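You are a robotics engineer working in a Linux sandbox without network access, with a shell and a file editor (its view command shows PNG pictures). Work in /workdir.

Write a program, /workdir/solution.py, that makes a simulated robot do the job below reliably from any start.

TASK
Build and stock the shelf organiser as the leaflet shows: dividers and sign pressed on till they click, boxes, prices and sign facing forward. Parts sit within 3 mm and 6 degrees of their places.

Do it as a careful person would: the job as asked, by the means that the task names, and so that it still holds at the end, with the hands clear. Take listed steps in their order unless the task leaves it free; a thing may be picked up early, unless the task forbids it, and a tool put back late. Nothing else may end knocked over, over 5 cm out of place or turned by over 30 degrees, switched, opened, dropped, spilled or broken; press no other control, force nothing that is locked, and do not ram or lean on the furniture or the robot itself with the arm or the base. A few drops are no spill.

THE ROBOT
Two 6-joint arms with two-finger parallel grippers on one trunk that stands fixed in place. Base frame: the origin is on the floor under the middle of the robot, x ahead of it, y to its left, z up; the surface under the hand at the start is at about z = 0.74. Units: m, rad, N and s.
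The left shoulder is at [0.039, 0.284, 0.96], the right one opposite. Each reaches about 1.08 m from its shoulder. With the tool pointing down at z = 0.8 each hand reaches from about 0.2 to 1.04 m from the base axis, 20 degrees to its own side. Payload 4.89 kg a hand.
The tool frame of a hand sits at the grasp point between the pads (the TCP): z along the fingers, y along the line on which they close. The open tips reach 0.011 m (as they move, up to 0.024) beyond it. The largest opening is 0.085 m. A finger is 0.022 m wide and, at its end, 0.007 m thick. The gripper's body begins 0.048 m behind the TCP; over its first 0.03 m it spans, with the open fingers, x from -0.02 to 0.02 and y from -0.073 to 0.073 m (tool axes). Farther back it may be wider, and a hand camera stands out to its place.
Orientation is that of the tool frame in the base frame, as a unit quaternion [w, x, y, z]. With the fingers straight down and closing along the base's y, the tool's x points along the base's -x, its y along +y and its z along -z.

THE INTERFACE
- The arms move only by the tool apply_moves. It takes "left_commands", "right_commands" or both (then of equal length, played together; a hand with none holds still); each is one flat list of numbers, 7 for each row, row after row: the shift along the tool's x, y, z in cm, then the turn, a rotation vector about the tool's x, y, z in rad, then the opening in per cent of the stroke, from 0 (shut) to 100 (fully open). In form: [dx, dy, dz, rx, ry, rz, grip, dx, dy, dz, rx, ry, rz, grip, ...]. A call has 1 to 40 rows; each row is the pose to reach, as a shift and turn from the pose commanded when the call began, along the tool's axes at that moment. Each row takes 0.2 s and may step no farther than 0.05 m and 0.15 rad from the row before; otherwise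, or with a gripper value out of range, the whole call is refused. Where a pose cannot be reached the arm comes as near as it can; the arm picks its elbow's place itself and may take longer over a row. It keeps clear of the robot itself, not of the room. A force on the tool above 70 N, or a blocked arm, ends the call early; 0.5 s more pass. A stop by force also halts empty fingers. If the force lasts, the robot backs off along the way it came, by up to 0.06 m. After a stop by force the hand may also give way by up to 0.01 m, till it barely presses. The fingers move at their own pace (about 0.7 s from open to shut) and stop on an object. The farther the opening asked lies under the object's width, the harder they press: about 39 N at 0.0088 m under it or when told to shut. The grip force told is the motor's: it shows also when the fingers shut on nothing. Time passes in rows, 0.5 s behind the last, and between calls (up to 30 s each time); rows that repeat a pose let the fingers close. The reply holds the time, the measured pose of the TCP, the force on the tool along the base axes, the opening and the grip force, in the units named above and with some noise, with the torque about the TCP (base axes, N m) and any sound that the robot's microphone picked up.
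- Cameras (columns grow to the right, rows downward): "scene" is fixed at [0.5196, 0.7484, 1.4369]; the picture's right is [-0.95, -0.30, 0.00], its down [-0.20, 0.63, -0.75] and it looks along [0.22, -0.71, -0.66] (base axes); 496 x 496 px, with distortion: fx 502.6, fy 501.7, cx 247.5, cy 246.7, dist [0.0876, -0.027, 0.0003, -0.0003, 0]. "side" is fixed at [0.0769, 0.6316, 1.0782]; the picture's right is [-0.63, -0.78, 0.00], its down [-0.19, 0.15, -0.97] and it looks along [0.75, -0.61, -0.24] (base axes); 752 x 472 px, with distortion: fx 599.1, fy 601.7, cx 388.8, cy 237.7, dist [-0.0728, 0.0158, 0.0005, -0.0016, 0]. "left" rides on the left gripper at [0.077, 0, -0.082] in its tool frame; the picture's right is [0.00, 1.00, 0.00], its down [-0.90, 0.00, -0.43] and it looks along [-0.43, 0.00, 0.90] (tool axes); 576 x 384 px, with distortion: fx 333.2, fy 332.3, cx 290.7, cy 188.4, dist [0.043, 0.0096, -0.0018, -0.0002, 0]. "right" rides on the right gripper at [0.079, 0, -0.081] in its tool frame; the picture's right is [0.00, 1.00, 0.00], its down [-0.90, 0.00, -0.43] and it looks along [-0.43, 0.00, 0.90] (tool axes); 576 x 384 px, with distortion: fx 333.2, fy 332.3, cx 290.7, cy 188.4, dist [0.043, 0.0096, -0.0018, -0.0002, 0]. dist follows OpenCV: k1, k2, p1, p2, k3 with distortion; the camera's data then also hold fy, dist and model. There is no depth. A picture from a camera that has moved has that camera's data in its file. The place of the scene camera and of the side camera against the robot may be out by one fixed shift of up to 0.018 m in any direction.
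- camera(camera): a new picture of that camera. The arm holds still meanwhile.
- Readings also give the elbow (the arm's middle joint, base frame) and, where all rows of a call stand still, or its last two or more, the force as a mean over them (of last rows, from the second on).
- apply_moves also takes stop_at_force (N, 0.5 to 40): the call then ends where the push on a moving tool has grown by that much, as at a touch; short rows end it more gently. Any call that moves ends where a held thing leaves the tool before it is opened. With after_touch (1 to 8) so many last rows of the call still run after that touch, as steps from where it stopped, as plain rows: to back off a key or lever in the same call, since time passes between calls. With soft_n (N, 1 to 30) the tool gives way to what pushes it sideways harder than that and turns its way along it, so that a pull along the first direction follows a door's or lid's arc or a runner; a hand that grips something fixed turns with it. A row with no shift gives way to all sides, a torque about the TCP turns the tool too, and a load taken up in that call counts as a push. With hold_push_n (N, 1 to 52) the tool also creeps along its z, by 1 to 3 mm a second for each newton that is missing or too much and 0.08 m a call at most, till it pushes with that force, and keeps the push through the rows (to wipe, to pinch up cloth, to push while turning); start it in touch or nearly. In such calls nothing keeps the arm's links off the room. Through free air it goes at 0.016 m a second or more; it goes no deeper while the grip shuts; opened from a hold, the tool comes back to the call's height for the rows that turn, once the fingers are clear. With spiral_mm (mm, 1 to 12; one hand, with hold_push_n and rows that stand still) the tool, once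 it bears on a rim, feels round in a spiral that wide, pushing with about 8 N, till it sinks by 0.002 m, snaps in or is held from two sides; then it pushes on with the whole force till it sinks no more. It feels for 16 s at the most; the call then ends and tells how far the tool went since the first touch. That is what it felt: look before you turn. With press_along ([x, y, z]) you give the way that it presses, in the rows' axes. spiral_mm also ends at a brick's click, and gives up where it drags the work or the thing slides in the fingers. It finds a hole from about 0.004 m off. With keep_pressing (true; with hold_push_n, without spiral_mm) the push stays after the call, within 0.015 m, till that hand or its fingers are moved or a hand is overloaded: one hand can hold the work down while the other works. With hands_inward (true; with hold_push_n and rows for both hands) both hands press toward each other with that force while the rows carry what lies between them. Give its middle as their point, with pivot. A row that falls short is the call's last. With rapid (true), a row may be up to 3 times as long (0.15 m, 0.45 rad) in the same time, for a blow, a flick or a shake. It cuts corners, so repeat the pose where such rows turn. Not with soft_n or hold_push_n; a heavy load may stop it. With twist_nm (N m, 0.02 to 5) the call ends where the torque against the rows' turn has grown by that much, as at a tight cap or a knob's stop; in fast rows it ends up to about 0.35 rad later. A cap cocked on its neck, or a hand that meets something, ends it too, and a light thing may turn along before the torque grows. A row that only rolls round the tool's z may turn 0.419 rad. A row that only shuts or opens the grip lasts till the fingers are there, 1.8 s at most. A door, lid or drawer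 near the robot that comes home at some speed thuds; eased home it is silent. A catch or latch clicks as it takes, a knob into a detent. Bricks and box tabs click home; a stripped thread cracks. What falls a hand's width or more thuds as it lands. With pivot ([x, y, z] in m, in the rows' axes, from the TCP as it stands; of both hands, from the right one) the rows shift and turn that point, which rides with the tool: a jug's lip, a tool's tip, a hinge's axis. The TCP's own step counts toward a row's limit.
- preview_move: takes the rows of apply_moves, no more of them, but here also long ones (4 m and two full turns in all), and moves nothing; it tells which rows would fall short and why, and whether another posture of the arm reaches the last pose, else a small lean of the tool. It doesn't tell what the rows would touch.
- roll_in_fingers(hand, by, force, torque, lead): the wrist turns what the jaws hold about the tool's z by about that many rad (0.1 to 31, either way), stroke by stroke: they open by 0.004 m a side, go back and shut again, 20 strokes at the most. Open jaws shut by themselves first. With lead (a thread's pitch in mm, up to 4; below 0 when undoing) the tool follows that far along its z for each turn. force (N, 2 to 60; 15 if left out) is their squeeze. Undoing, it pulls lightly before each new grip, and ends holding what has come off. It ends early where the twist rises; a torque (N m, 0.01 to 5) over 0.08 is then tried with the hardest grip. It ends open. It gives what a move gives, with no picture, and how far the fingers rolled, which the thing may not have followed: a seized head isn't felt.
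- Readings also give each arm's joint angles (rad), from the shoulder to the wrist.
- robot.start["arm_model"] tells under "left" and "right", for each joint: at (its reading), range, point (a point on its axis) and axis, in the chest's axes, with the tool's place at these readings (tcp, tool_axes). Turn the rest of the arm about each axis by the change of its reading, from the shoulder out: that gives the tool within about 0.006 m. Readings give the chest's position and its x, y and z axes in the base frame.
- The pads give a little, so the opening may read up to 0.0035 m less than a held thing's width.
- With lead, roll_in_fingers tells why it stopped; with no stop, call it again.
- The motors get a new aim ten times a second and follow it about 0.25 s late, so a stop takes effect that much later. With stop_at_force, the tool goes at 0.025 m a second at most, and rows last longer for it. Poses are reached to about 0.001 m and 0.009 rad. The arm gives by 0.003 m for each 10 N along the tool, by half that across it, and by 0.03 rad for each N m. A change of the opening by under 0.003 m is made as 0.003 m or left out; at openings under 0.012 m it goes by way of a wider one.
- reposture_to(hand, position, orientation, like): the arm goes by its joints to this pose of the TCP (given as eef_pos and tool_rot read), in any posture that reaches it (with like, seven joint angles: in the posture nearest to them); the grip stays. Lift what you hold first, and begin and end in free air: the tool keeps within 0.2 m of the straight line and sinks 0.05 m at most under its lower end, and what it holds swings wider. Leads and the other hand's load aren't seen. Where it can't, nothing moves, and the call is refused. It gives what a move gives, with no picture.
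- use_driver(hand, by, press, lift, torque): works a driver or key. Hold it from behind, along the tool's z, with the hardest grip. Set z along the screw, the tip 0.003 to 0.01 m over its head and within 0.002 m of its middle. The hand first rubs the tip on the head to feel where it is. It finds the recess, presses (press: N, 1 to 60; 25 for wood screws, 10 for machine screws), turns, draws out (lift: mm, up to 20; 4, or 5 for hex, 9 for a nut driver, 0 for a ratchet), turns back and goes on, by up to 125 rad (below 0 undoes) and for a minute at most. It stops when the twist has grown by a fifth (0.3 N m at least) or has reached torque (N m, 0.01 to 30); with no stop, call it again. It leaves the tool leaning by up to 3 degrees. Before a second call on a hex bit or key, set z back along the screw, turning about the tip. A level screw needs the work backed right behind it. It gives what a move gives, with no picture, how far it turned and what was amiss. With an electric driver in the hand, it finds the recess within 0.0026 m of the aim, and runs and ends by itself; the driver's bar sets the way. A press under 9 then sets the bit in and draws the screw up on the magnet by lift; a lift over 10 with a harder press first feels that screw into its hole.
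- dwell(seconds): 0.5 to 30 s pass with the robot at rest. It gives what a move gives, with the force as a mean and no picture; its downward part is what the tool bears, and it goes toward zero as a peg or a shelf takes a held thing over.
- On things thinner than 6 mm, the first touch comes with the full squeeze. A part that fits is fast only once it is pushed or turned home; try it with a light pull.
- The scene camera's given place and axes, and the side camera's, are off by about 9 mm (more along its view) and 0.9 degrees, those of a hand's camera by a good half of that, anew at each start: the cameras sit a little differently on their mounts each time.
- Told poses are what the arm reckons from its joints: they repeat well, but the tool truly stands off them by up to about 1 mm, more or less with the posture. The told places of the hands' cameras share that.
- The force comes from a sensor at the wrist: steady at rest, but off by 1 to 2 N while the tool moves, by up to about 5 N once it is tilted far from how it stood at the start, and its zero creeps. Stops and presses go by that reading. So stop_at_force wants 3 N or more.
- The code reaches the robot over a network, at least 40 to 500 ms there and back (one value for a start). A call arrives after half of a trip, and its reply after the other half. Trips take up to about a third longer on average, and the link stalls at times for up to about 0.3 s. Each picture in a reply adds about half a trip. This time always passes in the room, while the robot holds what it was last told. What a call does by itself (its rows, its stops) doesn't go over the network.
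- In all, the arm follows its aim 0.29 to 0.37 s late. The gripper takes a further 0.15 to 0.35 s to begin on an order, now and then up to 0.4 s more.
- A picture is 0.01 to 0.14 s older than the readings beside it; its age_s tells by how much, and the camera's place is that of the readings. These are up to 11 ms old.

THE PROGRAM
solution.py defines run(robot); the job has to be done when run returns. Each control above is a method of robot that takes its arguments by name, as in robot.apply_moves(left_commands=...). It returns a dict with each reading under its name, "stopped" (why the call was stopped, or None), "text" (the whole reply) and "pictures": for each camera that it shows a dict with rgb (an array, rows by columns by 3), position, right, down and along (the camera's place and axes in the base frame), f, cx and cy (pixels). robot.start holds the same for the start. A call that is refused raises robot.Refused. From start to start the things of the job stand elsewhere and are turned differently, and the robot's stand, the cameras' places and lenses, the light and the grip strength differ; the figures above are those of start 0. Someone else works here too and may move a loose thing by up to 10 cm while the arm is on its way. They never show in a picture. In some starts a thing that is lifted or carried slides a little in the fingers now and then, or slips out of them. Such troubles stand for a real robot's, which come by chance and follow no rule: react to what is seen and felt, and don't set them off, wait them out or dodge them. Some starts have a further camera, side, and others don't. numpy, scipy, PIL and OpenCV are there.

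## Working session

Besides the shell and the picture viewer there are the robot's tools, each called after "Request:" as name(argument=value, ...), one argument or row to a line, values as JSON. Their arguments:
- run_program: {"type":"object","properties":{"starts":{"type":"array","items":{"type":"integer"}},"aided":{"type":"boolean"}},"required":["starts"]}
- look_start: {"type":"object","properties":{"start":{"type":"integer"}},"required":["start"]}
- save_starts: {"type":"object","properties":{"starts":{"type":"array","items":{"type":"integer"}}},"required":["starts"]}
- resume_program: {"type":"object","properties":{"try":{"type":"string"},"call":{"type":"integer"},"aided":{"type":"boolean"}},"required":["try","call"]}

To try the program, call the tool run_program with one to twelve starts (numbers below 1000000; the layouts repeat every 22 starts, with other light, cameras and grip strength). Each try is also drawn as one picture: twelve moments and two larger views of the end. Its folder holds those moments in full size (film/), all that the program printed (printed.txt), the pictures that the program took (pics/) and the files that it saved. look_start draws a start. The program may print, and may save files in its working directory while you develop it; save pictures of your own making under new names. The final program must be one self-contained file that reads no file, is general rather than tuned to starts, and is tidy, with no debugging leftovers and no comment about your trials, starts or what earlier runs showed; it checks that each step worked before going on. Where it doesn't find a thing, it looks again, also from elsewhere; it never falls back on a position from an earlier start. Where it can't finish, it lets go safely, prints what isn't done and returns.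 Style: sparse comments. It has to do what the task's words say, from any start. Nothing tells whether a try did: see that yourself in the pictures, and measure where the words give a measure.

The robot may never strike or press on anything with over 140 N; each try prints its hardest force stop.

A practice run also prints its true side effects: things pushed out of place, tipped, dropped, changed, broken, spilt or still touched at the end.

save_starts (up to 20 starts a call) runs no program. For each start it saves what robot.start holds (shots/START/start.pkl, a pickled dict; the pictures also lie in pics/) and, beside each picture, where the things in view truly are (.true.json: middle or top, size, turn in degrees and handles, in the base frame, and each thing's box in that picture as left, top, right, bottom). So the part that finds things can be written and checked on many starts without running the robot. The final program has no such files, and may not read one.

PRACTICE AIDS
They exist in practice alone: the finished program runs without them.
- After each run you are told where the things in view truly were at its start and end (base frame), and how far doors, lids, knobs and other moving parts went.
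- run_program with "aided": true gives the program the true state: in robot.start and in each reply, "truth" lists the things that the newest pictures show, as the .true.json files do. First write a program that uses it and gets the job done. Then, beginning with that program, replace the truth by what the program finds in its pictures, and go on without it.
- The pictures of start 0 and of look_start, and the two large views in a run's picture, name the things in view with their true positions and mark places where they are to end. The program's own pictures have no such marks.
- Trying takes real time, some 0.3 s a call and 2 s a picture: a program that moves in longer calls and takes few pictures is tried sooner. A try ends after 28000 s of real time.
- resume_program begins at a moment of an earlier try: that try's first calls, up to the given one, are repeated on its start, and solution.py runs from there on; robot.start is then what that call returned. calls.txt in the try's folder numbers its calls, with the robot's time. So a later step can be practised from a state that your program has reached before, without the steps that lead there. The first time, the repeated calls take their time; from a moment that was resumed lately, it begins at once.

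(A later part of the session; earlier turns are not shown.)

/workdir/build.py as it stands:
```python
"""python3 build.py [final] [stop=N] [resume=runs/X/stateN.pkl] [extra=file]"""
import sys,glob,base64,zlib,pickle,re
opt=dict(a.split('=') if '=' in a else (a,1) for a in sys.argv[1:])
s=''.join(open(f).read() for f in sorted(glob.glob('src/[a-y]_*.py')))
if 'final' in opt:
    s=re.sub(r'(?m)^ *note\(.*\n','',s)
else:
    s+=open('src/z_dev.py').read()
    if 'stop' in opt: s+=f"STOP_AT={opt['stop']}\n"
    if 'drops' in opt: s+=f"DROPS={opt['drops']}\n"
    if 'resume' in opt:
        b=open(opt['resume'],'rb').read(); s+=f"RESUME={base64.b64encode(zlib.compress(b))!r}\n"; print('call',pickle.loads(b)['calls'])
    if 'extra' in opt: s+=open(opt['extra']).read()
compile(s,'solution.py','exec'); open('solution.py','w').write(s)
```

```bash
cd /workdir; python3 build.py; cat src/c_vision.py
```

```text
# ---------------------------------------------------------------- pictures

class View:
    """One picture of a hand camera, freed of distortion."""

    def __init__(self, arm, picture):
        self.arm, self.tool, self.fingers = arm, arm.pose, fingers(arm.gap).at(arm.pose)
        self.lens = np.array([[picture["f"], 0, picture["cx"]], [0, picture["fy"], picture["cy"]], [0, 0, 1]])
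        axes = np.array([picture["right"], picture["down"], picture["along"]]).T
        self.told = frame(Rotation.from_matrix(axes).as_matrix(), picture["position"])
        height, width = picture["rgb"].shape[:2]
        u, v = cv2.initUndistortRectifyMap(self.lens, np.array(picture["dist"], float), None, self.lens,
                                           (width, height), cv2.CV_32FC1)
        self.inside = (u > 2) & (v > 2) & (u < width - 3) & (v < height - 3)
        self.image = cv2.GaussianBlur(cv2.remap(picture["rgb"].astype(np.float32), u, v, cv2.INTER_CUBIC,
                                                borderMode=cv2.BORDER_REPLICATE), (0, 0), 0.6)

    @property
    def camera(self):
        return self.told @ self.arm.mount

    @property
    def matrix(self):
        return self.lens @ inv(self.camera)[:3]

    def project(self, points):
        matrix = self.matrix
        rays = points @ matrix[:, :3].T + matrix[:, 3]
        depth = np.maximum(rays[..., 2:], 0.005)
        return rays[..., :2] / depth, depth

    def chroma(self):
        red, green, blue = np.moveaxis(np.log(cv2.GaussianBlur(self.image, (0, 0), 0.7).clip(0) + 4), 2, 0)
        return red - green, (red + green) / 2 - blue, (red + green + blue) / 3

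    @cached_property
    def colours(self):
        """The colour classes of each pixel, taken against the table's colour."""
        red, yellow, light = self.chroma()
        red, yellow = red - self.arm.tint[0], yellow - self.arm.tint[1]
        rosy = red - 0.42 * yellow
        tan = (abs(yellow) < 0.08) & (abs(rosy) < 0.05)
        light -= np.percentile(light[tan], 70) if tan.mean() > 0.03 else np.percentile(light, 90)
        plain = (yellow < -0.05) & (abs(rosy) < 0.1)
        classes = {TAN: tan & (light > -0.7), WOOD: (yellow > 0.11) & (yellow < 0.5) & (abs(rosy) < 0.1),
                   ORANGE: (yellow > 0.2) & (rosy < 0.15), PINK: (rosy > 0.11) & (red < 0.48) & (yellow < 0.15),
                   RED: (red > 0.48) & (rosy > 0.3), TEAL: (red < -0.2) & (rosy < -0.13),
                   WHITE: plain & (light > -0.35), DARK: (light < -0.5) & (yellow < 0.11) & (abs(rosy) < 0.12)}
        return sum(mask * np.uint8(bit) for bit, mask in classes.items())

    def uncovered(self, solid):
        """The pixels that show neither the fingers nor the solid."""
        mask = self.inside.astype(np.uint8)
        blocks = Solid.join([solid, self.fingers.grown(2 * MM)])
        for outline, depth in zip(*self.project(blocks.corners())):
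            if depth.max() > 0.02:
                cv2.fillConvexPoly(mask, cv2.convexHull(outline.clip(-2e4, 2e4).round().astype(np.int32)), 0)
        return mask

    def sees(self, points, solid):
        pixels, depth = self.project(points)
        seen = (depth[:, 0] > 0.02) & (pixels > 8).all(1) & (pixels < np.array(self.inside.shape[::-1]) - 9).all(1)
        seen[seen] = self.pick(self.inside, pixels[seen])
        if seen.any():
            blocks = Solid.join([solid.grown(-0.2 * MM), self.fingers.grown(1.5 * MM)])
            seen[seen] = ~blocks.hides(points[seen], self.camera[:3, 3])
        return seen

    @staticmethod
    def pick(image, pixels):
        return image[tuple(pixels.round().astype(int).T[::-1])]

    def from_above(self, image, corner, cell, size, height):
        """The image as it falls on a level grid whose rows run along y."""
        plane = np.array([[cell, 0, corner[0]], [0, cell, corner[1]], [0, 0, height], [0, 0, 1]])
        matrix = self.matrix @ plane
        ahead = matrix[2, 0] * np.arange(size[0]) + matrix[2, 1] * np.arange(size[1])[:, None] + matrix[2, 2] > 0.03
        level = cv2.warpPerspective(image, matrix, tuple(size), flags=cv2.INTER_LINEAR | cv2.WARP_INVERSE_MAP)
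        return level * ahead[..., None]

    def over(self, table):
        """The pixels whose rays end on the table."""
        cell = 4 * MM
        size = (2 * table.half[0, :2] / cell).astype(int) - 2
        corner = table.centre[0] - table.axes[0] @ np.r_[(size - 1) * cell / 2, -table.half[0, 2]]
        plane = np.r_[np.c_[table.axes[0, :, :2] * cell, corner], [Z]]
        return cv2.warpPerspective(np.ones(size[::-1], np.uint8), self.matrix @ plane, self.inside.shape[::-1],
                                   flags=cv2.INTER_NEAREST)


def table_tint(views):
    """The table's chroma: the commonest one that is not grey and lies at the table's height."""
    samples = []
    for view in views:
        level = view.from_above(np.dstack(view.chroma()), (0.65, -0.5), 0.005, (80, 200), TABLE).reshape(-1, 3)
        samples.append(level[level[:, 2] > np.median(view.chroma()[2]), :2])
    samples = np.concatenate(samples)
    tint = np.median(samples, 0)
    for _ in range(5):
        tint = samples[norm(samples - tint, axis=1) < 0.05].mean(0)
    return tint


# ---------------------------------------------------------------- fitting parts to edges

class Outline:
    """The edge points of a part that a view shows; pull is their shift in pixels per metre."""

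    def __init__(self, part, view, solid):
        shape, points = part.shape, apply(part.pose, part.shape.edges)
        sight = apply(inv(part.pose), view.camera[:3, 3]) - shape.edges
        seen = (sight * shape.rims + shape.ways).prod(1) <= 0
        seen[seen] = view.sees(points[seen], solid)
        pixels, depth = view.project(points[seen])
        matrix = view.matrix[:, :3]
        slope = (matrix[:2] - pixels[..., None] * matrix[2]) / depth[..., None]
        along = (slope @ (shape.ways[seen] @ part.pose[:3, :3].T)[..., None])[..., 0]
        length = norm(along, axis=1)
        keep = length * depth[:, 0] > 60
        self.view, self.points, self.pixels = view, points[seen][keep], pixels[keep]
        self.along = along[keep] / length[keep, None]
        self.normal = self.along[:, ::-1] * (-1, 1)
        self.pull = (self.normal[:, None] @ slope[keep])[:, 0]

    def __len__(self):
        return len(self.points)

    def jacobian(self, pivot):
        return np.c_[self.pull @ pivot[:3, :3], np.cross(self.points - pivot[:3, 3], self.pull) @ pivot[:3, :3]]

    def contrast(self, offsets):
        """The strength of the colour step at all but the outermost offsets along the normals."""
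        grid = (self.pixels[:, None, None] + offsets[..., None, None] * self.normal[:, None, None]
                + np.array([-1.5, 0, 1.5])[:, None] * self.along[:, None, None]).astype(np.float32)
        profile = cv2.remap(self.view.image, grid.reshape(len(self), -1, 2), None, cv2.INTER_LINEAR,
                            borderMode=cv2.BORDER_REPLICATE).reshape(len(self), -1, 3, 3).mean(2)
        return norm(profile[:, 2:] - profile[:, :-2], axis=2) * 140 / (profile.mean((1, 2))[:, None] + 40)

    def nearest(self, width):
        """The offset to the likeliest edge within the width, and its weight."""
        offsets = np.arange(-width - 1, width + 1.01, 0.5)
        strength = self.contrast(offsets[None])
        peak = (strength[:, 1:-1] >= strength[:, :-2]) & (strength[:, 1:-1] > strength[:, 2:])
        merit = peak * np.sqrt(strength[:, 1:-1]) * np.exp(-(offsets[2:-2] / width) ** 2)
        best, rows = merit.argmax(1), np.arange(len(self))
        left, middle, right = (strength[rows, best + k] for k in range(3))
        offset = offsets[best + 2] + 0.25 * (left - right) / np.minimum(left - 2 * middle + right, -1e-6)
        return offset, peak.any(1) * np.clip((middle - 3) / 8, 0, 1)


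def outlines(group, views, others):
    others = Solid.join([others, solid_of(group)])
    return [outline for outline in (Outline(part, view, others) for part in group for view in views) if len(outline)]


def twist(vector):
    return frame(turn(vector[3:]), vector[:3])


def robust_step(jacobian, offset, weight, width, spread, drift):
    step = np.zeros(len(spread))
    stiffness = 1 / np.maximum(spread, 1e-7) ** 2
    for scale in (1, 0.5, 0.3, 0.2, 0.2, 0.2):
        weighted = jacobian.T * weight / (1 + ((offset - jacobian @ step) / (scale * width)) ** 2)
        step = np.linalg.solve(weighted @ jacobian + np.diag(stiffness), weighted @ offset - stiffness * drift)
    return step


def sweep(found, pivot, reach):
    """The twist within reach that lays the outlines on the most edges."""
    wide = np.argsort(-reach * np.r_[1, 1, 1, [0.04] * 3])[:3]
    twists = np.zeros((13 ** 3, 6))
    twists[:, wide] = np.array(list(itertools.product(np.linspace(-1, 1, 13), repeat=3))) * reach[wide]
    score = np.zeros(len(twists))
    for outline in found:
        jacobian = outline.jacobian(pivot)
        spacing = np.maximum(abs(jacobian) @ reach / 20, 0.7)
        strength = outline.contrast(np.arange(-21, 22) * spacing[:, None])
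        merit = (strength / (strength + 15))[::2]
        index = np.rint((jacobian / spacing[:, None])[::2] @ twists.T).astype(int) + 20
        score += np.take_along_axis(merit, index.clip(0, 40), 1).sum(0)
    return twists[score.argmax()]


def sliding(mm, degrees):
    return np.array([mm * MM, mm * MM, 0, 0, 0, rad(degrees)])


def fit(part, views, others, reach, pivot=None, riders=()):
    """Moves the part and its riders onto the edges in the views, by a twist about the pivot within about reach."""
    pivot = shift(part.middle) if pivot is None else pivot
    group = [part, *riders]
    starts, total = [member.pose for member in group], np.zeros(6)
    for stage in ("wide", "narrow", 3, 2, 1.5):
        found = outlines(group, views, others)
        if not found:
            return
        moved = shift(pivot[:3, :3] @ total[:3]) @ pivot
        if stage in ("wide", "narrow"):
            total += sweep(found, moved, reach if stage == "wide" else reach / 4)
        else:
            offset, weight = np.concatenate([outline.nearest(stage) for outline in found], 1)
            jacobian = np.concatenate([outline.jacobian(moved) for outline in found])
            total += robust_step(jacobian, offset, weight, stage, reach / 2, total)
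        for member, start in zip(group, starts):
            member.pose = pivot @ twist(total) @ inv(pivot) @ start


def vagueness(group, view, others, pivot):
    """How far, for each pixel of error, a level shift at the pivot stays open in this view."""
    knowledge = np.eye(4) / np.array([0.01, 0.01, 0.002, 0.05]) ** 2
    for outline in outlines(group, [view], others):
        jacobian = outline.jacobian(pivot)[:, [0, 1, 2, 5]]
        offset, weight = outline.nearest(2)
        knowledge = knowledge + jacobian.T * weight * (abs(offset) < 1) @ jacobian
    return np.sqrt(np.linalg.inv(knowledge).diagonal()[:2].sum())


def support(part, views, others, riders=()):
    """The share of the part's visible edges that the views show where they should be."""
    found = outlines([part, *riders], views, others)
    if not found:
        return 0.0
    offset, weight = np.concatenate([outline.nearest(2) for outline in found], 1)
    return (np.minimum(2 * weight, 1) * (abs(offset) < 1)).sum() / (len(offset) + 10)


def best_fit(part, views, others, reaches, pivot=None):
    """Fits a copy of the part within ever wider reaches, of which a wider one has to do clearly better."""
    score, best = -1.0, None
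    for reach in reaches:
        guess = part.at(part.pose)
        fit(guess, views, others, reach, pivot)
        rival = support(guess, views, others)
        if rival > score + 0.05:
            score, best = rival, guess
        if score > 0.8:
            break
    return score, best


def tally(part, points, colour, views, others):
    """How many of the part's points show the colour, and how many show at all."""
    points, solid = apply(part.pose, points), Solid.join([others, part.solid])
    hits = count = 0
    for view in views:
        seen = points[view.sees(points, solid)]
        if len(seen):
            pixels = view.project(seen)[0]
            first = np.unique((pixels / 2).round(), axis=0, return_index=True)[1]
            hits += np.count_nonzero(view.pick(view.colours, pixels[first]) & colour)
            count += len(first)
    return hits, count


def hue(part, views, others):
    hits, count = tally(part, part.shape.skin, part.colour, views, others)
    return hits / (count + 3)


def likeness(part, views, others):
    """How well edges and colour bear out a part there; nothing counts for one that lies within another."""
    if part.shape is not LEAFLET and (others.distance(apply(part.pose, part.shape.skin)) == 0).any(0).mean() > 0.3:
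        return 0.0
    return support(part, views, others) * min(1, hue(part, views, others) / 0.4)


def marking(part, views, others):
    """Above zero where the marks show, below zero where they should and do not."""
    total = 0
    for points, normal, colour in part.shape.marks:
        sights = [apply(inv(part.pose), view.camera[:3, 3]) - points.mean(0) for view in views]
        square = [view for view, sight in zip(views, sights) if sight @ normal > 0.25 * norm(sight)]
        hits, count = tally(part, points, colour or part.colour, square, others)
        total += (hits if colour else count - hits) - 0.4 * count
    return total


def turned(part, degrees):
    return part.at(shift(part.middle) @ spin(Z, degrees) @ shift(-part.middle) @ part.pose)


def flipped(part):
    """The poses that only the part's marks tell apart."""
    standing = part.pose[2, 2] > 0.9 and not part.unsure
    return [part.at(part.pose @ flip) for flip in part.shape.flips[:2 if standing else None]]


def facing(part, views, others):
    """Turns the part the way that its marks say; tells how clearly they do."""
    ranked = sorted(((marking(rival, views, others), rival) for rival in flipped(part)), key=lambda entry: -entry[0])
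    part.pose = ranked[0][1].pose
    return ranked[0][0] - ranked[1][0]


def pad_view(arm, views):
    """Sets the camera's place by the open finger pads, which stand still in its views; gives that picture."""
    still = copy.copy(views[0])
    still.image, still.fingers = np.median([view.image for view in views], 0), NOTHING
    guesses = [Part(OPEN_PADS, DARK, shift(depth * MM * still.told[:3, 2]) @ still.tool) for depth in range(-30, 31, 6)]
    for pads in guesses:
        fit(pads, [still], NOTHING, np.array([14 * MM, 14 * MM, 4 * MM, 0, 0, 0]), still.told)
        fit(pads, [still], NOTHING, np.array([2 * MM, 2 * MM, 2 * MM, 0, 0, rad(1.5)]), still.told)
    pads = max(guesses, key=lambda guess: support(guess, [still], NOTHING))
    if support(pads, [still], NOTHING) < 0.6:
        return []
    arm.mount = inv(still.told) @ still.tool @ inv(pads.pose) @ still.camera
    return [still]


def calibrate(arm, base, views, stills):
    """Finds how the hand's camera sits on its mount, together with the base's pose."""
    spread = np.r_[[0.01] * 6, sliding(20, 5)]
    for width in (20, 16, 12, 8, 6, 4, 3, 2, 2):
        pivot = shift(base.middle)
        rows = [(np.c_[-far.jacobian(far.view.camera), far.jacobian(pivot)], *far.nearest(width))
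                for far in outlines([base], views, NOTHING)]
        for still in stills:
            pads = Outline(Part(OPEN_PADS, DARK, still.tool), still, NOTHING)
            offset, weight = pads.nearest(4)
            rows.append((np.c_[-pads.jacobian(still.camera), np.zeros((len(pads), 6))], offset, 30 * weight))
        step = robust_step(*map(np.concatenate, zip(*rows)), width, spread, 0)
        arm.mount = arm.mount @ twist(step[:6])
        base.pose = pivot @ twist(step[6:]) @ inv(pivot) @ base.pose
    return support(base, views, NOTHING)


# ---------------------------------------------------------------- finding parts

SURE, PLAUSIBLE = 0.78, 0.55


def evidence(views, colour, masks, corner, cell, size, heights):
    """For each height, the share of the views that see the colour at each cell."""
    total = np.zeros((len(heights), size[1], size[0], 2), np.float32)
    for view, mask in zip(views, masks):
        image = np.dstack([(view.colours & colour > 0) * mask, mask]).astype(np.float32)
        for level, height in zip(total, heights):
            level += view.from_above(image, corner, cell, size, height)
    return total[..., 0] / (total[..., 1] + 0.3)


def proposals(part, rest, views, masks, area, count):
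    """Resting poses where the part's colour fills its shape and not the space round it."""
    shape = part.shape
    if shape in FOOTPRINTS and rest is shape.rests[0]:
        return [pose @ rest for pose in proposals(Part(FOOTPRINTS[shape], part.colour), UPRIGHT, views, masks, area, count)]
    cell = float(np.clip(shape.radius / 18, 3 * MM, 8 * MM))
    corner = np.array(area[0]) - shape.radius
    size = ((np.array(area[1]) + shape.radius - corner) / cell).astype(int)
    top = np.ptp(apply(rest, shape.vertices)[:, 2])
    heights = TABLE + np.r_[np.array([0.1, 0.4, 0.7, 0.97]) * top, top + 3 * cell]
    levels = evidence(views, part.colour, masks, corner, cell, size, heights) ** 2
    span = int(shape.radius / cell) + 5
    steps = np.arange(-span, span + 1) * cell
    points = np.stack(np.meshgrid(heights, steps, steps, indexing="ij")[::-1], -1)
    best, yaws = np.full(size[::-1], -1.0), np.zeros(size[::-1])
    headings = {SIGN: (-180, 180), FOOTPRINTS[LEAFLET]: (-120, -59)}.get(shape, (-180, 0))
    for yaw in rad(np.arange(*headings, 6)):
        gaps = shape.solid.at(shape.resting(rest, 0, 0, yaw)).distance(points.reshape(-1, 3)).min(0)
        body, halo = gaps < cell / 2, (gaps > 1.5 * cell) & (gaps < 4 * cell)
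        kernels = (body / body.sum() - halo / halo.sum()).reshape(points.shape[:3]).astype(np.float32)
        score = sum(cv2.filter2D(level, -1, kernel, borderType=cv2.BORDER_CONSTANT)
                    for level, kernel in zip(levels, kernels))
        yaws[score > best] = yaw
        best = np.maximum(best, score)
    poses, rim = [], int(shape.radius / cell)
    best[:rim], best[-rim:], best[:, :rim], best[:, -rim:] = -1, -1, -1, -1
    for _ in range(count):
        row, column = np.unravel_index(best.argmax(), best.shape)
        if best[row, column] < 0.08:
            break
        poses.append(shape.resting(rest, *(corner + cell * np.array([column, row])), yaws[row, column]))
        cv2.circle(best, (int(column), int(row)), int(0.4 * shape.radius / cell) + 1, -1, -1)
    return poses


def best_views(part, views, others, count=6):
    def merit(view):
        return sum(map(len, outlines([part], [view], others))) / norm(view.camera[:3, 3] - part.middle)
    return sorted(views, key=merit)[-count:]


def variants(part):
    """The poses that colour alone does not tell apart."""
    if part.shape is LEAFLET:
        return [part.at(part.pose @ shift(0.04 * k, 0, 0)) for k in (0, 1, -1, 2, -2, 3, -3)]
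    turns = {BOX: (0, 90, 15, -15, 30, -30, 45, -45, 60, -60, 75, -75), DIVIDER: (0, 180, 10, -10, 170, 190),
             CLIP: (0, 15, -15), BASE: (0, 180)}
    return [turned(part, degrees) for degrees in turns.get(part.shape, (0,))]


def search(part, views, others, table, area, rests, wanted=1):
    """Up to so many parts like this one fitted within the area, with their scores, the best first."""
    masks = [view.uncovered(others.grown(1.5 * MM)) for view in views]
    if part.colour & (WHITE | DARK):
        masks = [mask * view.over(table) for mask, view in zip(masks, views)]
    reach = sliding(max(8, 0.1 * part.shape.radius / MM), 7)
    found = []
    for rest in rests:
        for pose in proposals(part, rest, views, masks, area, wanted + (7 if part.shape is LEAFLET else 2)):
            if sum(score > SURE for score, _ in found) >= wanted:
                break
            near = best_views(part.at(pose), views, others)
            for guess in variants(part.at(pose)):
                fit(guess, near, others, reach)
                score = likeness(guess, near, others)
                rivals = [entry for entry in found if entry[1].solid.distance(guess.middle[None]).min() < 0.02]
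                if all(score > entry[0] for entry in rivals):
                    found = [entry for entry in found if entry not in rivals] + [(score, guess)]
                if score > SURE or score < 0.1:
                    break
    return sorted(found, key=lambda entry: -entry[0])[:wanted]


class Sketch:
    """The straight edges in a view that none of the known parts accounts for."""

    BINS = 16

    def __init__(self, view, parts):
        self.view, self.eye = view, view.camera[:3, 3]
        red, yellow, light = view.chroma()
        detector = cv2.createLineSegmentDetector()
        found = [detector.detect(np.uint8(np.clip(128 + gain * (channel - np.median(channel)), 0, 255)))[0]
                 for channel, gain in ((light, 90), (yellow, 250), (red, 200))]
        strokes = np.concatenate([np.zeros((0, 1, 4))] + [lines for lines in found if lines is not None]).reshape(-1, 2, 2)
        strokes = strokes[norm(strokes[:, 1] - strokes[:, 0], axis=1) > 9]
        known = [np.stack([o.pixels - 4 * o.along, o.pixels + 4 * o.along], 1) for o in outlines(parts, [view], NOTHING)]
        dots = np.linspace(strokes[:, 0], strokes[:, 1], 7)
        explained = self.read(self.nearness(np.concatenate([strokes[:0], *known])), dots, strokes[:, 1] - strokes[:, 0])
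        unprinted = view.uncovered(solid_of(part for part in parts if part.shape is LEAFLET))
        bare = self.read(unprinted[None].repeat(self.BINS, 0), dots, X[:2])
        self.strokes = strokes[(explained.mean(0) < 0.5) & (bare.mean(0) > 0.6)]
        self.near = self.nearness(self.strokes)
        self.rays = np.dstack([self.strokes, np.ones((len(self.strokes), 2))]) @ np.linalg.inv(view.matrix[:, :3]).T

    def heading(self, ways):
        return np.rint(np.arctan2(ways[..., 1], ways[..., 0]) / np.pi * self.BINS).astype(int) % self.BINS

    def nearness(self, strokes):
        """For each heading and pixel, how near a stroke of about that heading passes."""
        blank = np.ones((self.BINS, *self.view.inside.shape), np.uint8)
        for (a, b), heading in zip(strokes.round().astype(int).tolist(), self.heading(strokes[:, 1] - strokes[:, 0])):
            for k in (-1, 0, 1):
                cv2.line(blank[(heading + k) % self.BINS], a, b, 0)
        return np.array([np.exp(-(cv2.distanceTransform(sheet, cv2.DIST_L2, 3).clip(0, 20) / 2.5) ** 2) for sheet in blank])

    def read(self, sheets, pixels, ways):
        columns, rows = np.moveaxis(np.rint(pixels.clip(0, np.array(sheets.shape[:0:-1]) - 1)).astype(int), -1, 0)
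        return sheets[self.heading(ways), rows, columns]

    def backing(self, points, ways):
        pixels = self.view.project(points)[0]
        return self.read(self.near, pixels, self.view.project(points + MM * ways)[0] - pixels)


def edges_in_space(sketches, target, others, longest, count=40):
    """The straight edges near the target on which the sketches agree best."""
    edges = []
    for a, b in itertools.permutations(sketches, 2):
        planes = np.cross(b.rays[:, 0], b.rays[:, 1])
        depths = (planes @ (b.eye - a.eye)) / (a.rays @ planes.T + 1e-12)
        ends = (a.eye + a.rays[:, :, None] * depths[..., None]).swapaxes(1, 2).reshape(-1, 2, 3)
        length = norm(ends[:, 1] - ends[:, 0], axis=1)
        within = (abs(ends - np.r_[target[:2], TABLE + 0.1]) < (0.25, 0.25, 0.1)).all((1, 2))
        edges.append(ends[within & (length > 0.02) & (length < 1.1 * longest)])
    edges = np.concatenate(edges)
    ways, dots = edges[:, 1] - edges[:, 0], np.linspace(edges[:, 0], edges[:, 1], 6)
    length = norm(ways, axis=1)
    merit = np.mean([sketch.backing(dots, ways / length[:, None]) for sketch in sketches], (0, 1)) * length ** 0.3
    best = []
    for edge in edges[np.argsort(-merit)[:20 * count]]:
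        printed = (others.distance(edge) < MM).any(0).all()
        if not printed and all(min(abs(edge - other).max(), abs(edge[::-1] - other).max()) > 4 * MM for other in best):
            best.append(edge)
    return best[:count]


def along(edge):
    """A pose at the edge's start whose x runs along it."""
    return frame(Rotation.align_vectors([edge[1] - edge[0]], [X])[0].as_matrix(), edge[0])


def trace(part, views, parts, target):
    """Fits a part that lies near the target in any attitude: its score and the part."""
    shape, others, sketches = part.shape, solid_of(parts), [Sketch(view, parts) for view in views]
    ribs = [(norm(b - a), inv(along((a, b)))) for corners in shape.solid.corners()
            for (a, p), (b, q) in itertools.permutations(zip(corners, CORNERS), 2) if (p != q).sum() == 1]
    rolls = np.array([spin(X, degrees) for degrees in range(0, 360, 10)])
    chosen = np.random.default_rng(0).permutation(len(shape.edges))[:50]
    guesses = []
    for edge in edges_in_space(sketches, target, others, shape.size.max()):
        fitting = [rib for length, rib in ribs if 0.5 < norm(edge[1] - edge[0]) / length < 1.3]
        for pivot in (along(edge), along(edge[::-1])) if fitting else ():
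            poses = (pivot @ rolls @ np.array(fitting)[:, None]).reshape(-1, 4, 4)
            lowest = (poses[:, 2, :3] @ shape.vertices.T).min(1) + poses[:, 2, 3] - TABLE
            poses = poses[(lowest > -0.006) & (lowest < 0.13)]
            if len(poses):
                turns = poses[:, :3, :3].swapaxes(1, 2)
                points, ways = shape.edges[chosen] @ turns + poses[:, None, :3, 3], shape.ways[chosen] @ turns
                merit = np.mean([sketch.backing(points, ways) for sketch in sketches], (0, 2))
                guesses.append((merit.max(), part.at(poses[merit.argmax()]), pivot))
    found = [(0, None)]
    for _, guess, pivot in sorted(guesses, key=lambda entry: -entry[0])[:12]:
        fit(guess, views, others, np.r_[5 * MM, 2 * MM, 2 * MM, rad([7, 3, 3])], pivot)
        fit(guess, views, others, np.r_[[2 * MM] * 3, rad([2, 2, 2])])
        lowest = apply(guess.pose, shape.vertices)[:, 2].min()
        afloat = min(lowest - TABLE, gaps(guess.solid, UPRIGHT[None], others)[0]) > 5 * MM
        found.append((likeness(guess, views, others) * (0.6 if afloat else 1), guess))
    return max(found, key=lambda entry: entry[0])


def find_table(views):
    corner, cell = np.array([0.3, -1.2]), 0.006
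    masks = [view.uncovered(NOTHING) for view in views]
    level = evidence(views, TAN, masks, corner, cell, (250, 400), [TABLE])[0]
    tan = cv2.morphologyEx((level > 0.4).astype(np.uint8), cv2.MORPH_OPEN, np.ones((3, 3)))
    patches = [patch for patch in cv2.findContours(tan, cv2.RETR_EXTERNAL, cv2.CHAIN_APPROX_SIMPLE)[0]
               if cv2.contourArea(patch) * cell ** 2 > 0.01]
    if not patches:
        raise Trouble("the table is not in sight")
    centre, size, angle = cv2.minAreaRect(np.concatenate(patches))
    return Solid(np.r_[corner + cell * np.array(centre), TABLE - 0.02][None], spin(Z, angle)[None, :3, :3],
                 np.r_[cell * np.array(size) / 2, 0.02][None])
```

```bash
cd /workdir; cat src/d_plan.py
```

```text
# ---------------------------------------------------------------- clearance

def gaps(moving, poses, fixed, reach=0.02):
    """For each pose of the moving solid, its least gap to the fixed one, up to the reach."""
    centres = moving.centre @ poses[:, :3, :3].transpose(0, 2, 1) + poses[:, None, :3, 3]
    distances = fixed.distance(centres.reshape(-1, 3)).reshape((-1,) + centres.shape[:2])
    block, pose, piece = np.nonzero(distances < norm(moving.half, axis=1) + reach)
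    a, b = poses[pose, :3, :3] @ moving.axes[piece], fixed.axes[block]
    rows_a, rows_b = a.transpose(0, 2, 1), b.transpose(0, 2, 1)
    axes = np.concatenate([rows_a, rows_b, np.cross(rows_a[:, :, None], rows_b[:, None]).reshape(-1, 9, 3)], 1)
    free = (abs(axes @ (centres[pose, piece] - fixed.centre[block])[..., None])
            - abs(axes @ a) @ moving.half[piece, :, None] - abs(axes @ b) @ fixed.half[block, :, None])[..., 0]
    length = norm(axes, axis=2)
    least = np.full(len(poses), reach)
    np.minimum.at(least, pose, np.where(length > 1e-3, free / np.maximum(length, 1e-3), -1).max(1))
    return least


def hand(gap):
    return Solid.join([fingers(gap), HAND_BODY])


def limbs(side, joints):
    """Points along the forearm and the wrist."""
    poses, centres = forward_kinematics(side, joints)
    elbow, wrist, bend, flange = np.moveaxis(centres, -2, 0)
    return np.stack([(2 * elbow + wrist) / 3, (elbow + 2 * wrist) / 3, wrist, (wrist + bend) / 2, bend, flange,
                     flange + 0.06 * poses[..., :3, 2]], -2)


LIMB_RADIUS = np.array([0.055, 0.055, 0.065, 0.06, 0.062, 0.062, 0.055])


def body(side, tool, gap):
    """The hand and the lower arm as blocks."""
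    points = limbs(side, inverse_kinematics(side, tool)[0])
    cubes = Solid(points, np.tile(np.eye(3), (len(points), 1, 1)), LIMB_RADIUS[:, None] * np.full(3, 0.85))
    return Solid.join([hand(gap).at(tool), cubes])


def room(side, joints, moving, fixed):
    """For each posture, the least gap between the fixed solid and the arm with what it moves."""
    points = limbs(side, joints)
    arm = fixed.distance(points.reshape(-1, 3)).min(0).reshape(points.shape[:2]) - LIMB_RADIUS
    walls = 0.85 - abs(points[..., 1])
    return np.minimum(gaps(moving, forward_kinematics(side, joints)[0], fixed), np.minimum(arm, walls).min(1))


def raised(side, joints, height):
    above, stretch = inverse_kinematics(side, shift(0, 0, height) @ forward_kinematics(side, joints)[0])
    return above if reachable(above, stretch) else joints - height / 0.8 * np.eye(6)[1]


def route(side, start, goal, moving, fixed):
    """Joint waypoints between two postures that keep clear, as low as that allows; or None."""
    ends = forward_kinematics(side, np.array([start, goal]))[0]
    snug = np.minimum(room(side, np.array([start, goal]), moving, fixed), 12 * MM) - 1.5 * MM

    def clear(waypoints):
        joints = np.concatenate([np.linspace(a, b, 3 + int(abs((b - a) * [80, 80, 50, 35, 35, 15]).max()))
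                                 for a, b in zip(waypoints, waypoints[1:])])
        poses = forward_kinematics(side, joints)[0]
        away = norm((poses[:, None, :3, 3] - ends[:, :3, 3]) * (1, 1, 0.1), axis=2)
        wanted = np.minimum((snug + 0.2 * away).min(1), 18 * MM)
        return all((room(side, joints[k::4], moving, fixed) >= wanted[k::4]).all() for k in (2, 0, 1, 3) if k < len(joints))

    heights = sorted(itertools.product((0, 0.03, 0.07, 0.12, 0.18, 0.26), repeat=2), key=sum)
    for first, second in heights:
        waypoints = [start] + [raised(side, start, first)] * (first > 0) + [raised(side, goal, second)] * (second > 0) + [goal]
        if clear(waypoints):
            return waypoints
    chance = np.random.default_rng(0)
    for _ in range(60):
        first, second = (raised(side, end, chance.uniform(0.05, 0.25)) + chance.normal(size=6) * [0.06, 0, 0, 0.1, 0.1, 0.2]
                         for end in (start, goal))
        middle = raised(side, (first + second) / 2, chance.uniform(0, 0.15))
        if clear([start, first, middle, second, goal]):
            return [start, first, middle, second, goal]
    return None


# ---------------------------------------------------------------- grasps

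Grasp = namedtuple("Grasp", "pose width opening back cost fitting")
LEANS = (0, 15, -15, 30, -30, 45, -45, 60, -60)


def pinches(shape, axis, up, floor, width, leans=LEANS, cost=0.0, fitting=0, spare=16):
    """Grasps that close along the axis and come from about the way up, with their tips at the floor point.

    Those that lean by less than the fitting angle may set the part in its place.
    """
    width, opening = width * MM, min(STROKE, (width + spare) * MM)
    for lean, sign in itertools.product(leans, (1, -1)):
        way = -turn(axis * rad(lean)) @ up
        pad = np.array(floor) * MM + up * (11 * abs(np.sin(rad(lean))) + 10 * np.cos(rad(lean))) * MM
        pose = frame(np.array([np.cross(sign * axis, way), sign * axis, way]).T, pad + way * (10 * MM - fingertip(width)))
        back = next((d for d in (0.06, 0.07, 0.08) if gaps(fingers(opening).grown(np.array([0, 0.01, 0])),
                                                           pose[None] @ shift(0, 0, -d), shape.solid)[0] > 0.018), 0.09)
        grasp = Grasp(pose, width, opening, back, cost + (lean / 50) ** 2, abs(lean) < fitting)
        if (gaps(hand(opening), approach(pose, grasp), shape.solid).min() > 1.5 * MM
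                and gaps(HAND_BODY, pose[None], shape.solid)[0] > 6 * MM
                and gaps(fingers(width + MM), pose[None], shape.solid)[0] > 0):
            yield grasp


def approach(tool, grasp):
    return np.array([tool @ shift(0, 0, -f * grasp.back) for f in np.linspace(0, 1, 5)])


def stop_grasps(shape):
    top = 2 * shape.centre[2] / MM
    grasps = list(pinches(shape, Y, Z, (0, 0, top - 27), 5, fitting=50))
    for sign in (1, -1):
        grasps += pinches(shape, Y, sign * X, (sign * 15, 0, top - 14), 5, cost=2, fitting=90)
        grasps += pinches(shape, X, sign * Y, (0, -sign * 1.8, top - 20), 74, LEANS[:7], cost=2, fitting=90)
        if top < 75:
            grasps += pinches(shape, Z, sign * Y, (0, -sign * 1.8, top / 2), top, LEANS[:5], cost=2)
    return grasps + [grasp._replace(pose=shape.flips[3] @ grasp.pose, cost=grasp.cost + 5) for grasp in grasps]


def divider_grasps(shape):
    yield from pinches(shape, Y, Z, (0, 0, 17), 4, fitting=50)
    for end in (-56.1, 56.1):
        yield from pinches(shape, X, Z, (end, 0, 22), 14.2, (0,), cost=1)
        for face in (1, -1):
            yield from pinches(shape, X, face * Y, (end, face * 3.5, 34), 14.2, cost=0.5)
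    for face in (1, -1):
        yield from pinches(shape, Z, face * Y, (0, -face * 6, 23), 46, cost=0.5)
    yield from pinches(shape, Y, -Z, (0, 0, 20), 20, cost=1)


def clip_grasps(shape):
    yield from pinches(shape, Y, Z, (0, 0, 14), 14, fitting=65)
    yield from pinches(shape, X, Z, (0, 0, 14), 52, cost=0.7, fitting=65)
    for up in (Y, -Y):
        yield from pinches(shape, X, up, (0, -4 * up[1], 22), 52, cost=1)
        yield from pinches(shape, Z, up, (0, -4 * up[1], 18), 36, cost=1)
    yield from pinches(shape, X, -Z, (0, 0, 22), 52, cost=1)


def box_grasps(shape):
    for axis, width, across in ((X, 54, Y), (Y, 44, X)):
        yield from pinches(shape, axis, Z, (0, 0, 88), width, LEANS[:7], fitting=50, spare=20)
        yield from pinches(shape, axis, Z, (0, 0, 96), width, LEANS[3:7], cost=0.3, fitting=50, spare=16)
        for sign in (1, -1):
            rim = sign * np.cross(axis, Z) * (shape.size @ across / 2 / MM - 10)
            for height in (86, 98):
                yield from pinches(shape, axis, Z, rim + height * Z, width, (sign * 55, sign * 65), cost=0.5, spare=20)
        yield from pinches(shape, axis, -Z, (0, 0, 32), width, (45, -45), cost=1, spare=20)
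        for up in (across, -across):
            yield from pinches(shape, axis, up, (*(-10 * up[:2]), 60), width, (0, 30, -30, 55, -55), cost=1, spare=20)


def sign_grasps(shape):
    yield from pinches(shape, Y, Z, (0, 0, 148), 4, fitting=65)
    for side in (-1, 1):
        yield from pinches(shape, Y, Z, (60 * side, 0, 148), 4, cost=1.5)
        for face in (1, -1):
            yield from pinches(shape, X, face * Y, (85.2 * side, -face * 11, 95), 13.5, (0, 20, -20, 35, -35, 50, -50), cost=2)


def stud_grasps(shape):
    for x, y in itertools.product(DIVIDER_X, (-50, 14)):
        yield from pinches(shape, X, Z, (x, y, DECK + 1.6), 7, (0, 15, -15), spare=14)
        yield from pinches(shape, Y, Z, (x, y, DECK + 1.6), 14, (0, 15, -15), spare=14)


GRASPS = {shape: list(grasps(shape)) for shape, grasps in (
    (DIVIDER, divider_grasps), (BACK_STOP, stop_grasps), (FRONT_STOP, stop_grasps), (CLIP, clip_grasps),
    (BOX, box_grasps), (SIGN, sign_grasps), (BASE, stud_grasps))}


# ---------------------------------------------------------------- planning transfers

SIDES = ("left", "right")
Station = namedtuple("Station", "pose rise drop", defaults=[0.0])
Leg = namedtuple("Leg", "side grasp station")
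HOP = 15 * MM * Z


def strain(side, tools):
    """The cost of working at these tool poses; infinite where the arm cannot."""
    joints, stretch = inverse_kinematics(side, tools)
    cost = (np.maximum(stretch - 0.76, 0) / 0.04) ** 2 + 1.5 * (1 + tools[..., 2, 2]) + 0.05 * joints[..., 5] ** 2
    return np.where(reachable(joints, stretch, 0.804), cost, np.inf)


def station_costs(side, grasps, stations):
    """The strain of each grasp at each station."""
    poses, rises, _ = (np.array(field) for field in zip(*stations))
    tools = poses @ np.array([grasp.pose for grasp in grasps])[:, None]
    lifted, backed = tools.copy(), tools.copy()
    lifted[..., :3, 3] += rises
    backed[..., :3, 3] -= tools[..., :3, 2] * np.array([grasp.back for grasp in grasps])[:, None, None]
    costs = np.max([strain(side, poses) for poses in (tools, lifted, backed)], 0)
    return np.where(tools[..., 2, 2] < -0.3, costs, np.inf)


def leeway(side, grasp, station, fixed):
    """The least gap that the arm leaves while it takes or leaves a part there."""
    tool = shift(0, 0, 2 * MM) @ station.pose @ grasp.pose
    lift = np.array([shift(f * station.rise) @ tool for f in (0, 0.5, 1)])
    return min(room(side, inverse_kinematics(side, poses)[0], hand(gap), fixed).min()
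               for poses, gap in ((approach(tool, grasp), grasp.opening), (lift, grasp.width)))


def plan(shape, start, spots, goals, fixed, fitting, shunned=()):
    """The cheapest legs from the start to one of the goals, with new grasps at spots on the way; or None."""
    grasps, stations = GRASPS[shape], [start, *spots, *goals]
    costs = np.array([station_costs(side, grasps, stations) for side in SIDES])
    costs += np.array([grasp.cost for grasp in grasps])[:, None] / 2 + 1.5
    costs += np.array([norm(station.pose[:3, 3] - start.pose[:3, 3]) + 200 * station.drop for station in stations])
    if fitting:
        costs[:, [not grasp.fitting for grasp in grasps], -len(goals):] = np.inf
    for side, grasp in shunned:
        costs[SIDES.index(side), [other is grasp for other in grasps], 0] += 2
    checked = set()
    while True:
        values = [np.r_[np.full(len(stations) - len(goals), np.inf), np.zeros(len(goals))]]
        for _ in range(4):
            onward = (costs + values[-1]).min(2, keepdims=True)
            values.append(np.minimum(values[-1], (costs + onward).min((0, 1))))
        if np.isinf(values[-1][0]):
            return None
        legs, uses, here = [], [], 0
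        for value in values[-2::-1]:
            if here >= len(stations) - len(goals):
                break
            total = costs[:, :, here, None] + costs + value
            arm, grasp, there = np.unravel_index(total.argmin(), total.shape)
            legs.append(Leg(SIDES[arm], grasps[grasp], stations[there]))
            uses += [(arm, grasp, here), (arm, grasp, there)]
            here = there
        fresh = set(uses) - checked
        if not fresh:
            return legs
        for arm, grasp, station in fresh:
            gap = leeway(SIDES[arm], grasps[grasp], stations[station], fixed)
            costs[arm, grasp, station] += np.inf if gap < 2 * MM else max(0, 1 - gap / (10 * MM))
        checked |= fresh


def free_spots(part, table, fixed, count=24):
    """Stations on the bare table, well spread, with the part upright or about as it rests now."""
    shape = part.shape
    points = np.array([(x, y, 0) for x in np.arange(0.5, 0.94, 0.025) for y in np.arange(-0.65, 0.66, 0.025)])
    points = points[(abs(table.local(points)[0]) < table.half[0] - 0.03)[:, :2].all(1)]
    rests = [rest for rest in shape.rests
             if rest is shape.rests[0] or rest[2, :3] @ part.pose[2, :3] > 0.5 or part.pose[2, 2] < -0.9]
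    poses = np.tile([shape.resting(rest, 0, 0, yaw) for rest in rests for yaw in rad(np.arange(0, 360, 30))],
                    (len(points), 1, 1, 1))
    poses[..., :3, 3] += points[:, None]
    free = np.array([gaps(shape.hull, column, fixed, 0.05) for column in poses.swapaxes(0, 1)]).T
    corners = shape.hull.corners()[0] @ poses[..., :3, :3].swapaxes(-1, -2) + poses[..., None, :3, 3]
    inside = table.half[0, :2] - abs(table.local(corners.reshape(-1, 3))[0, :, :2]).reshape(*free.shape, -1, 2)
    usable = (free > 0.016) & (inside.min((2, 3)) > 0.005)
    merit, spots = (free * usable).mean(1), []
    for _ in range(count):
        best = merit.argmax()
        if merit[best] <= 0:
            break
        spots += [Station(pose, HOP) for pose in poses[best, usable[best]]]
        merit[norm(points - points[best], axis=1) < 0.07] = 0
    return spots
```

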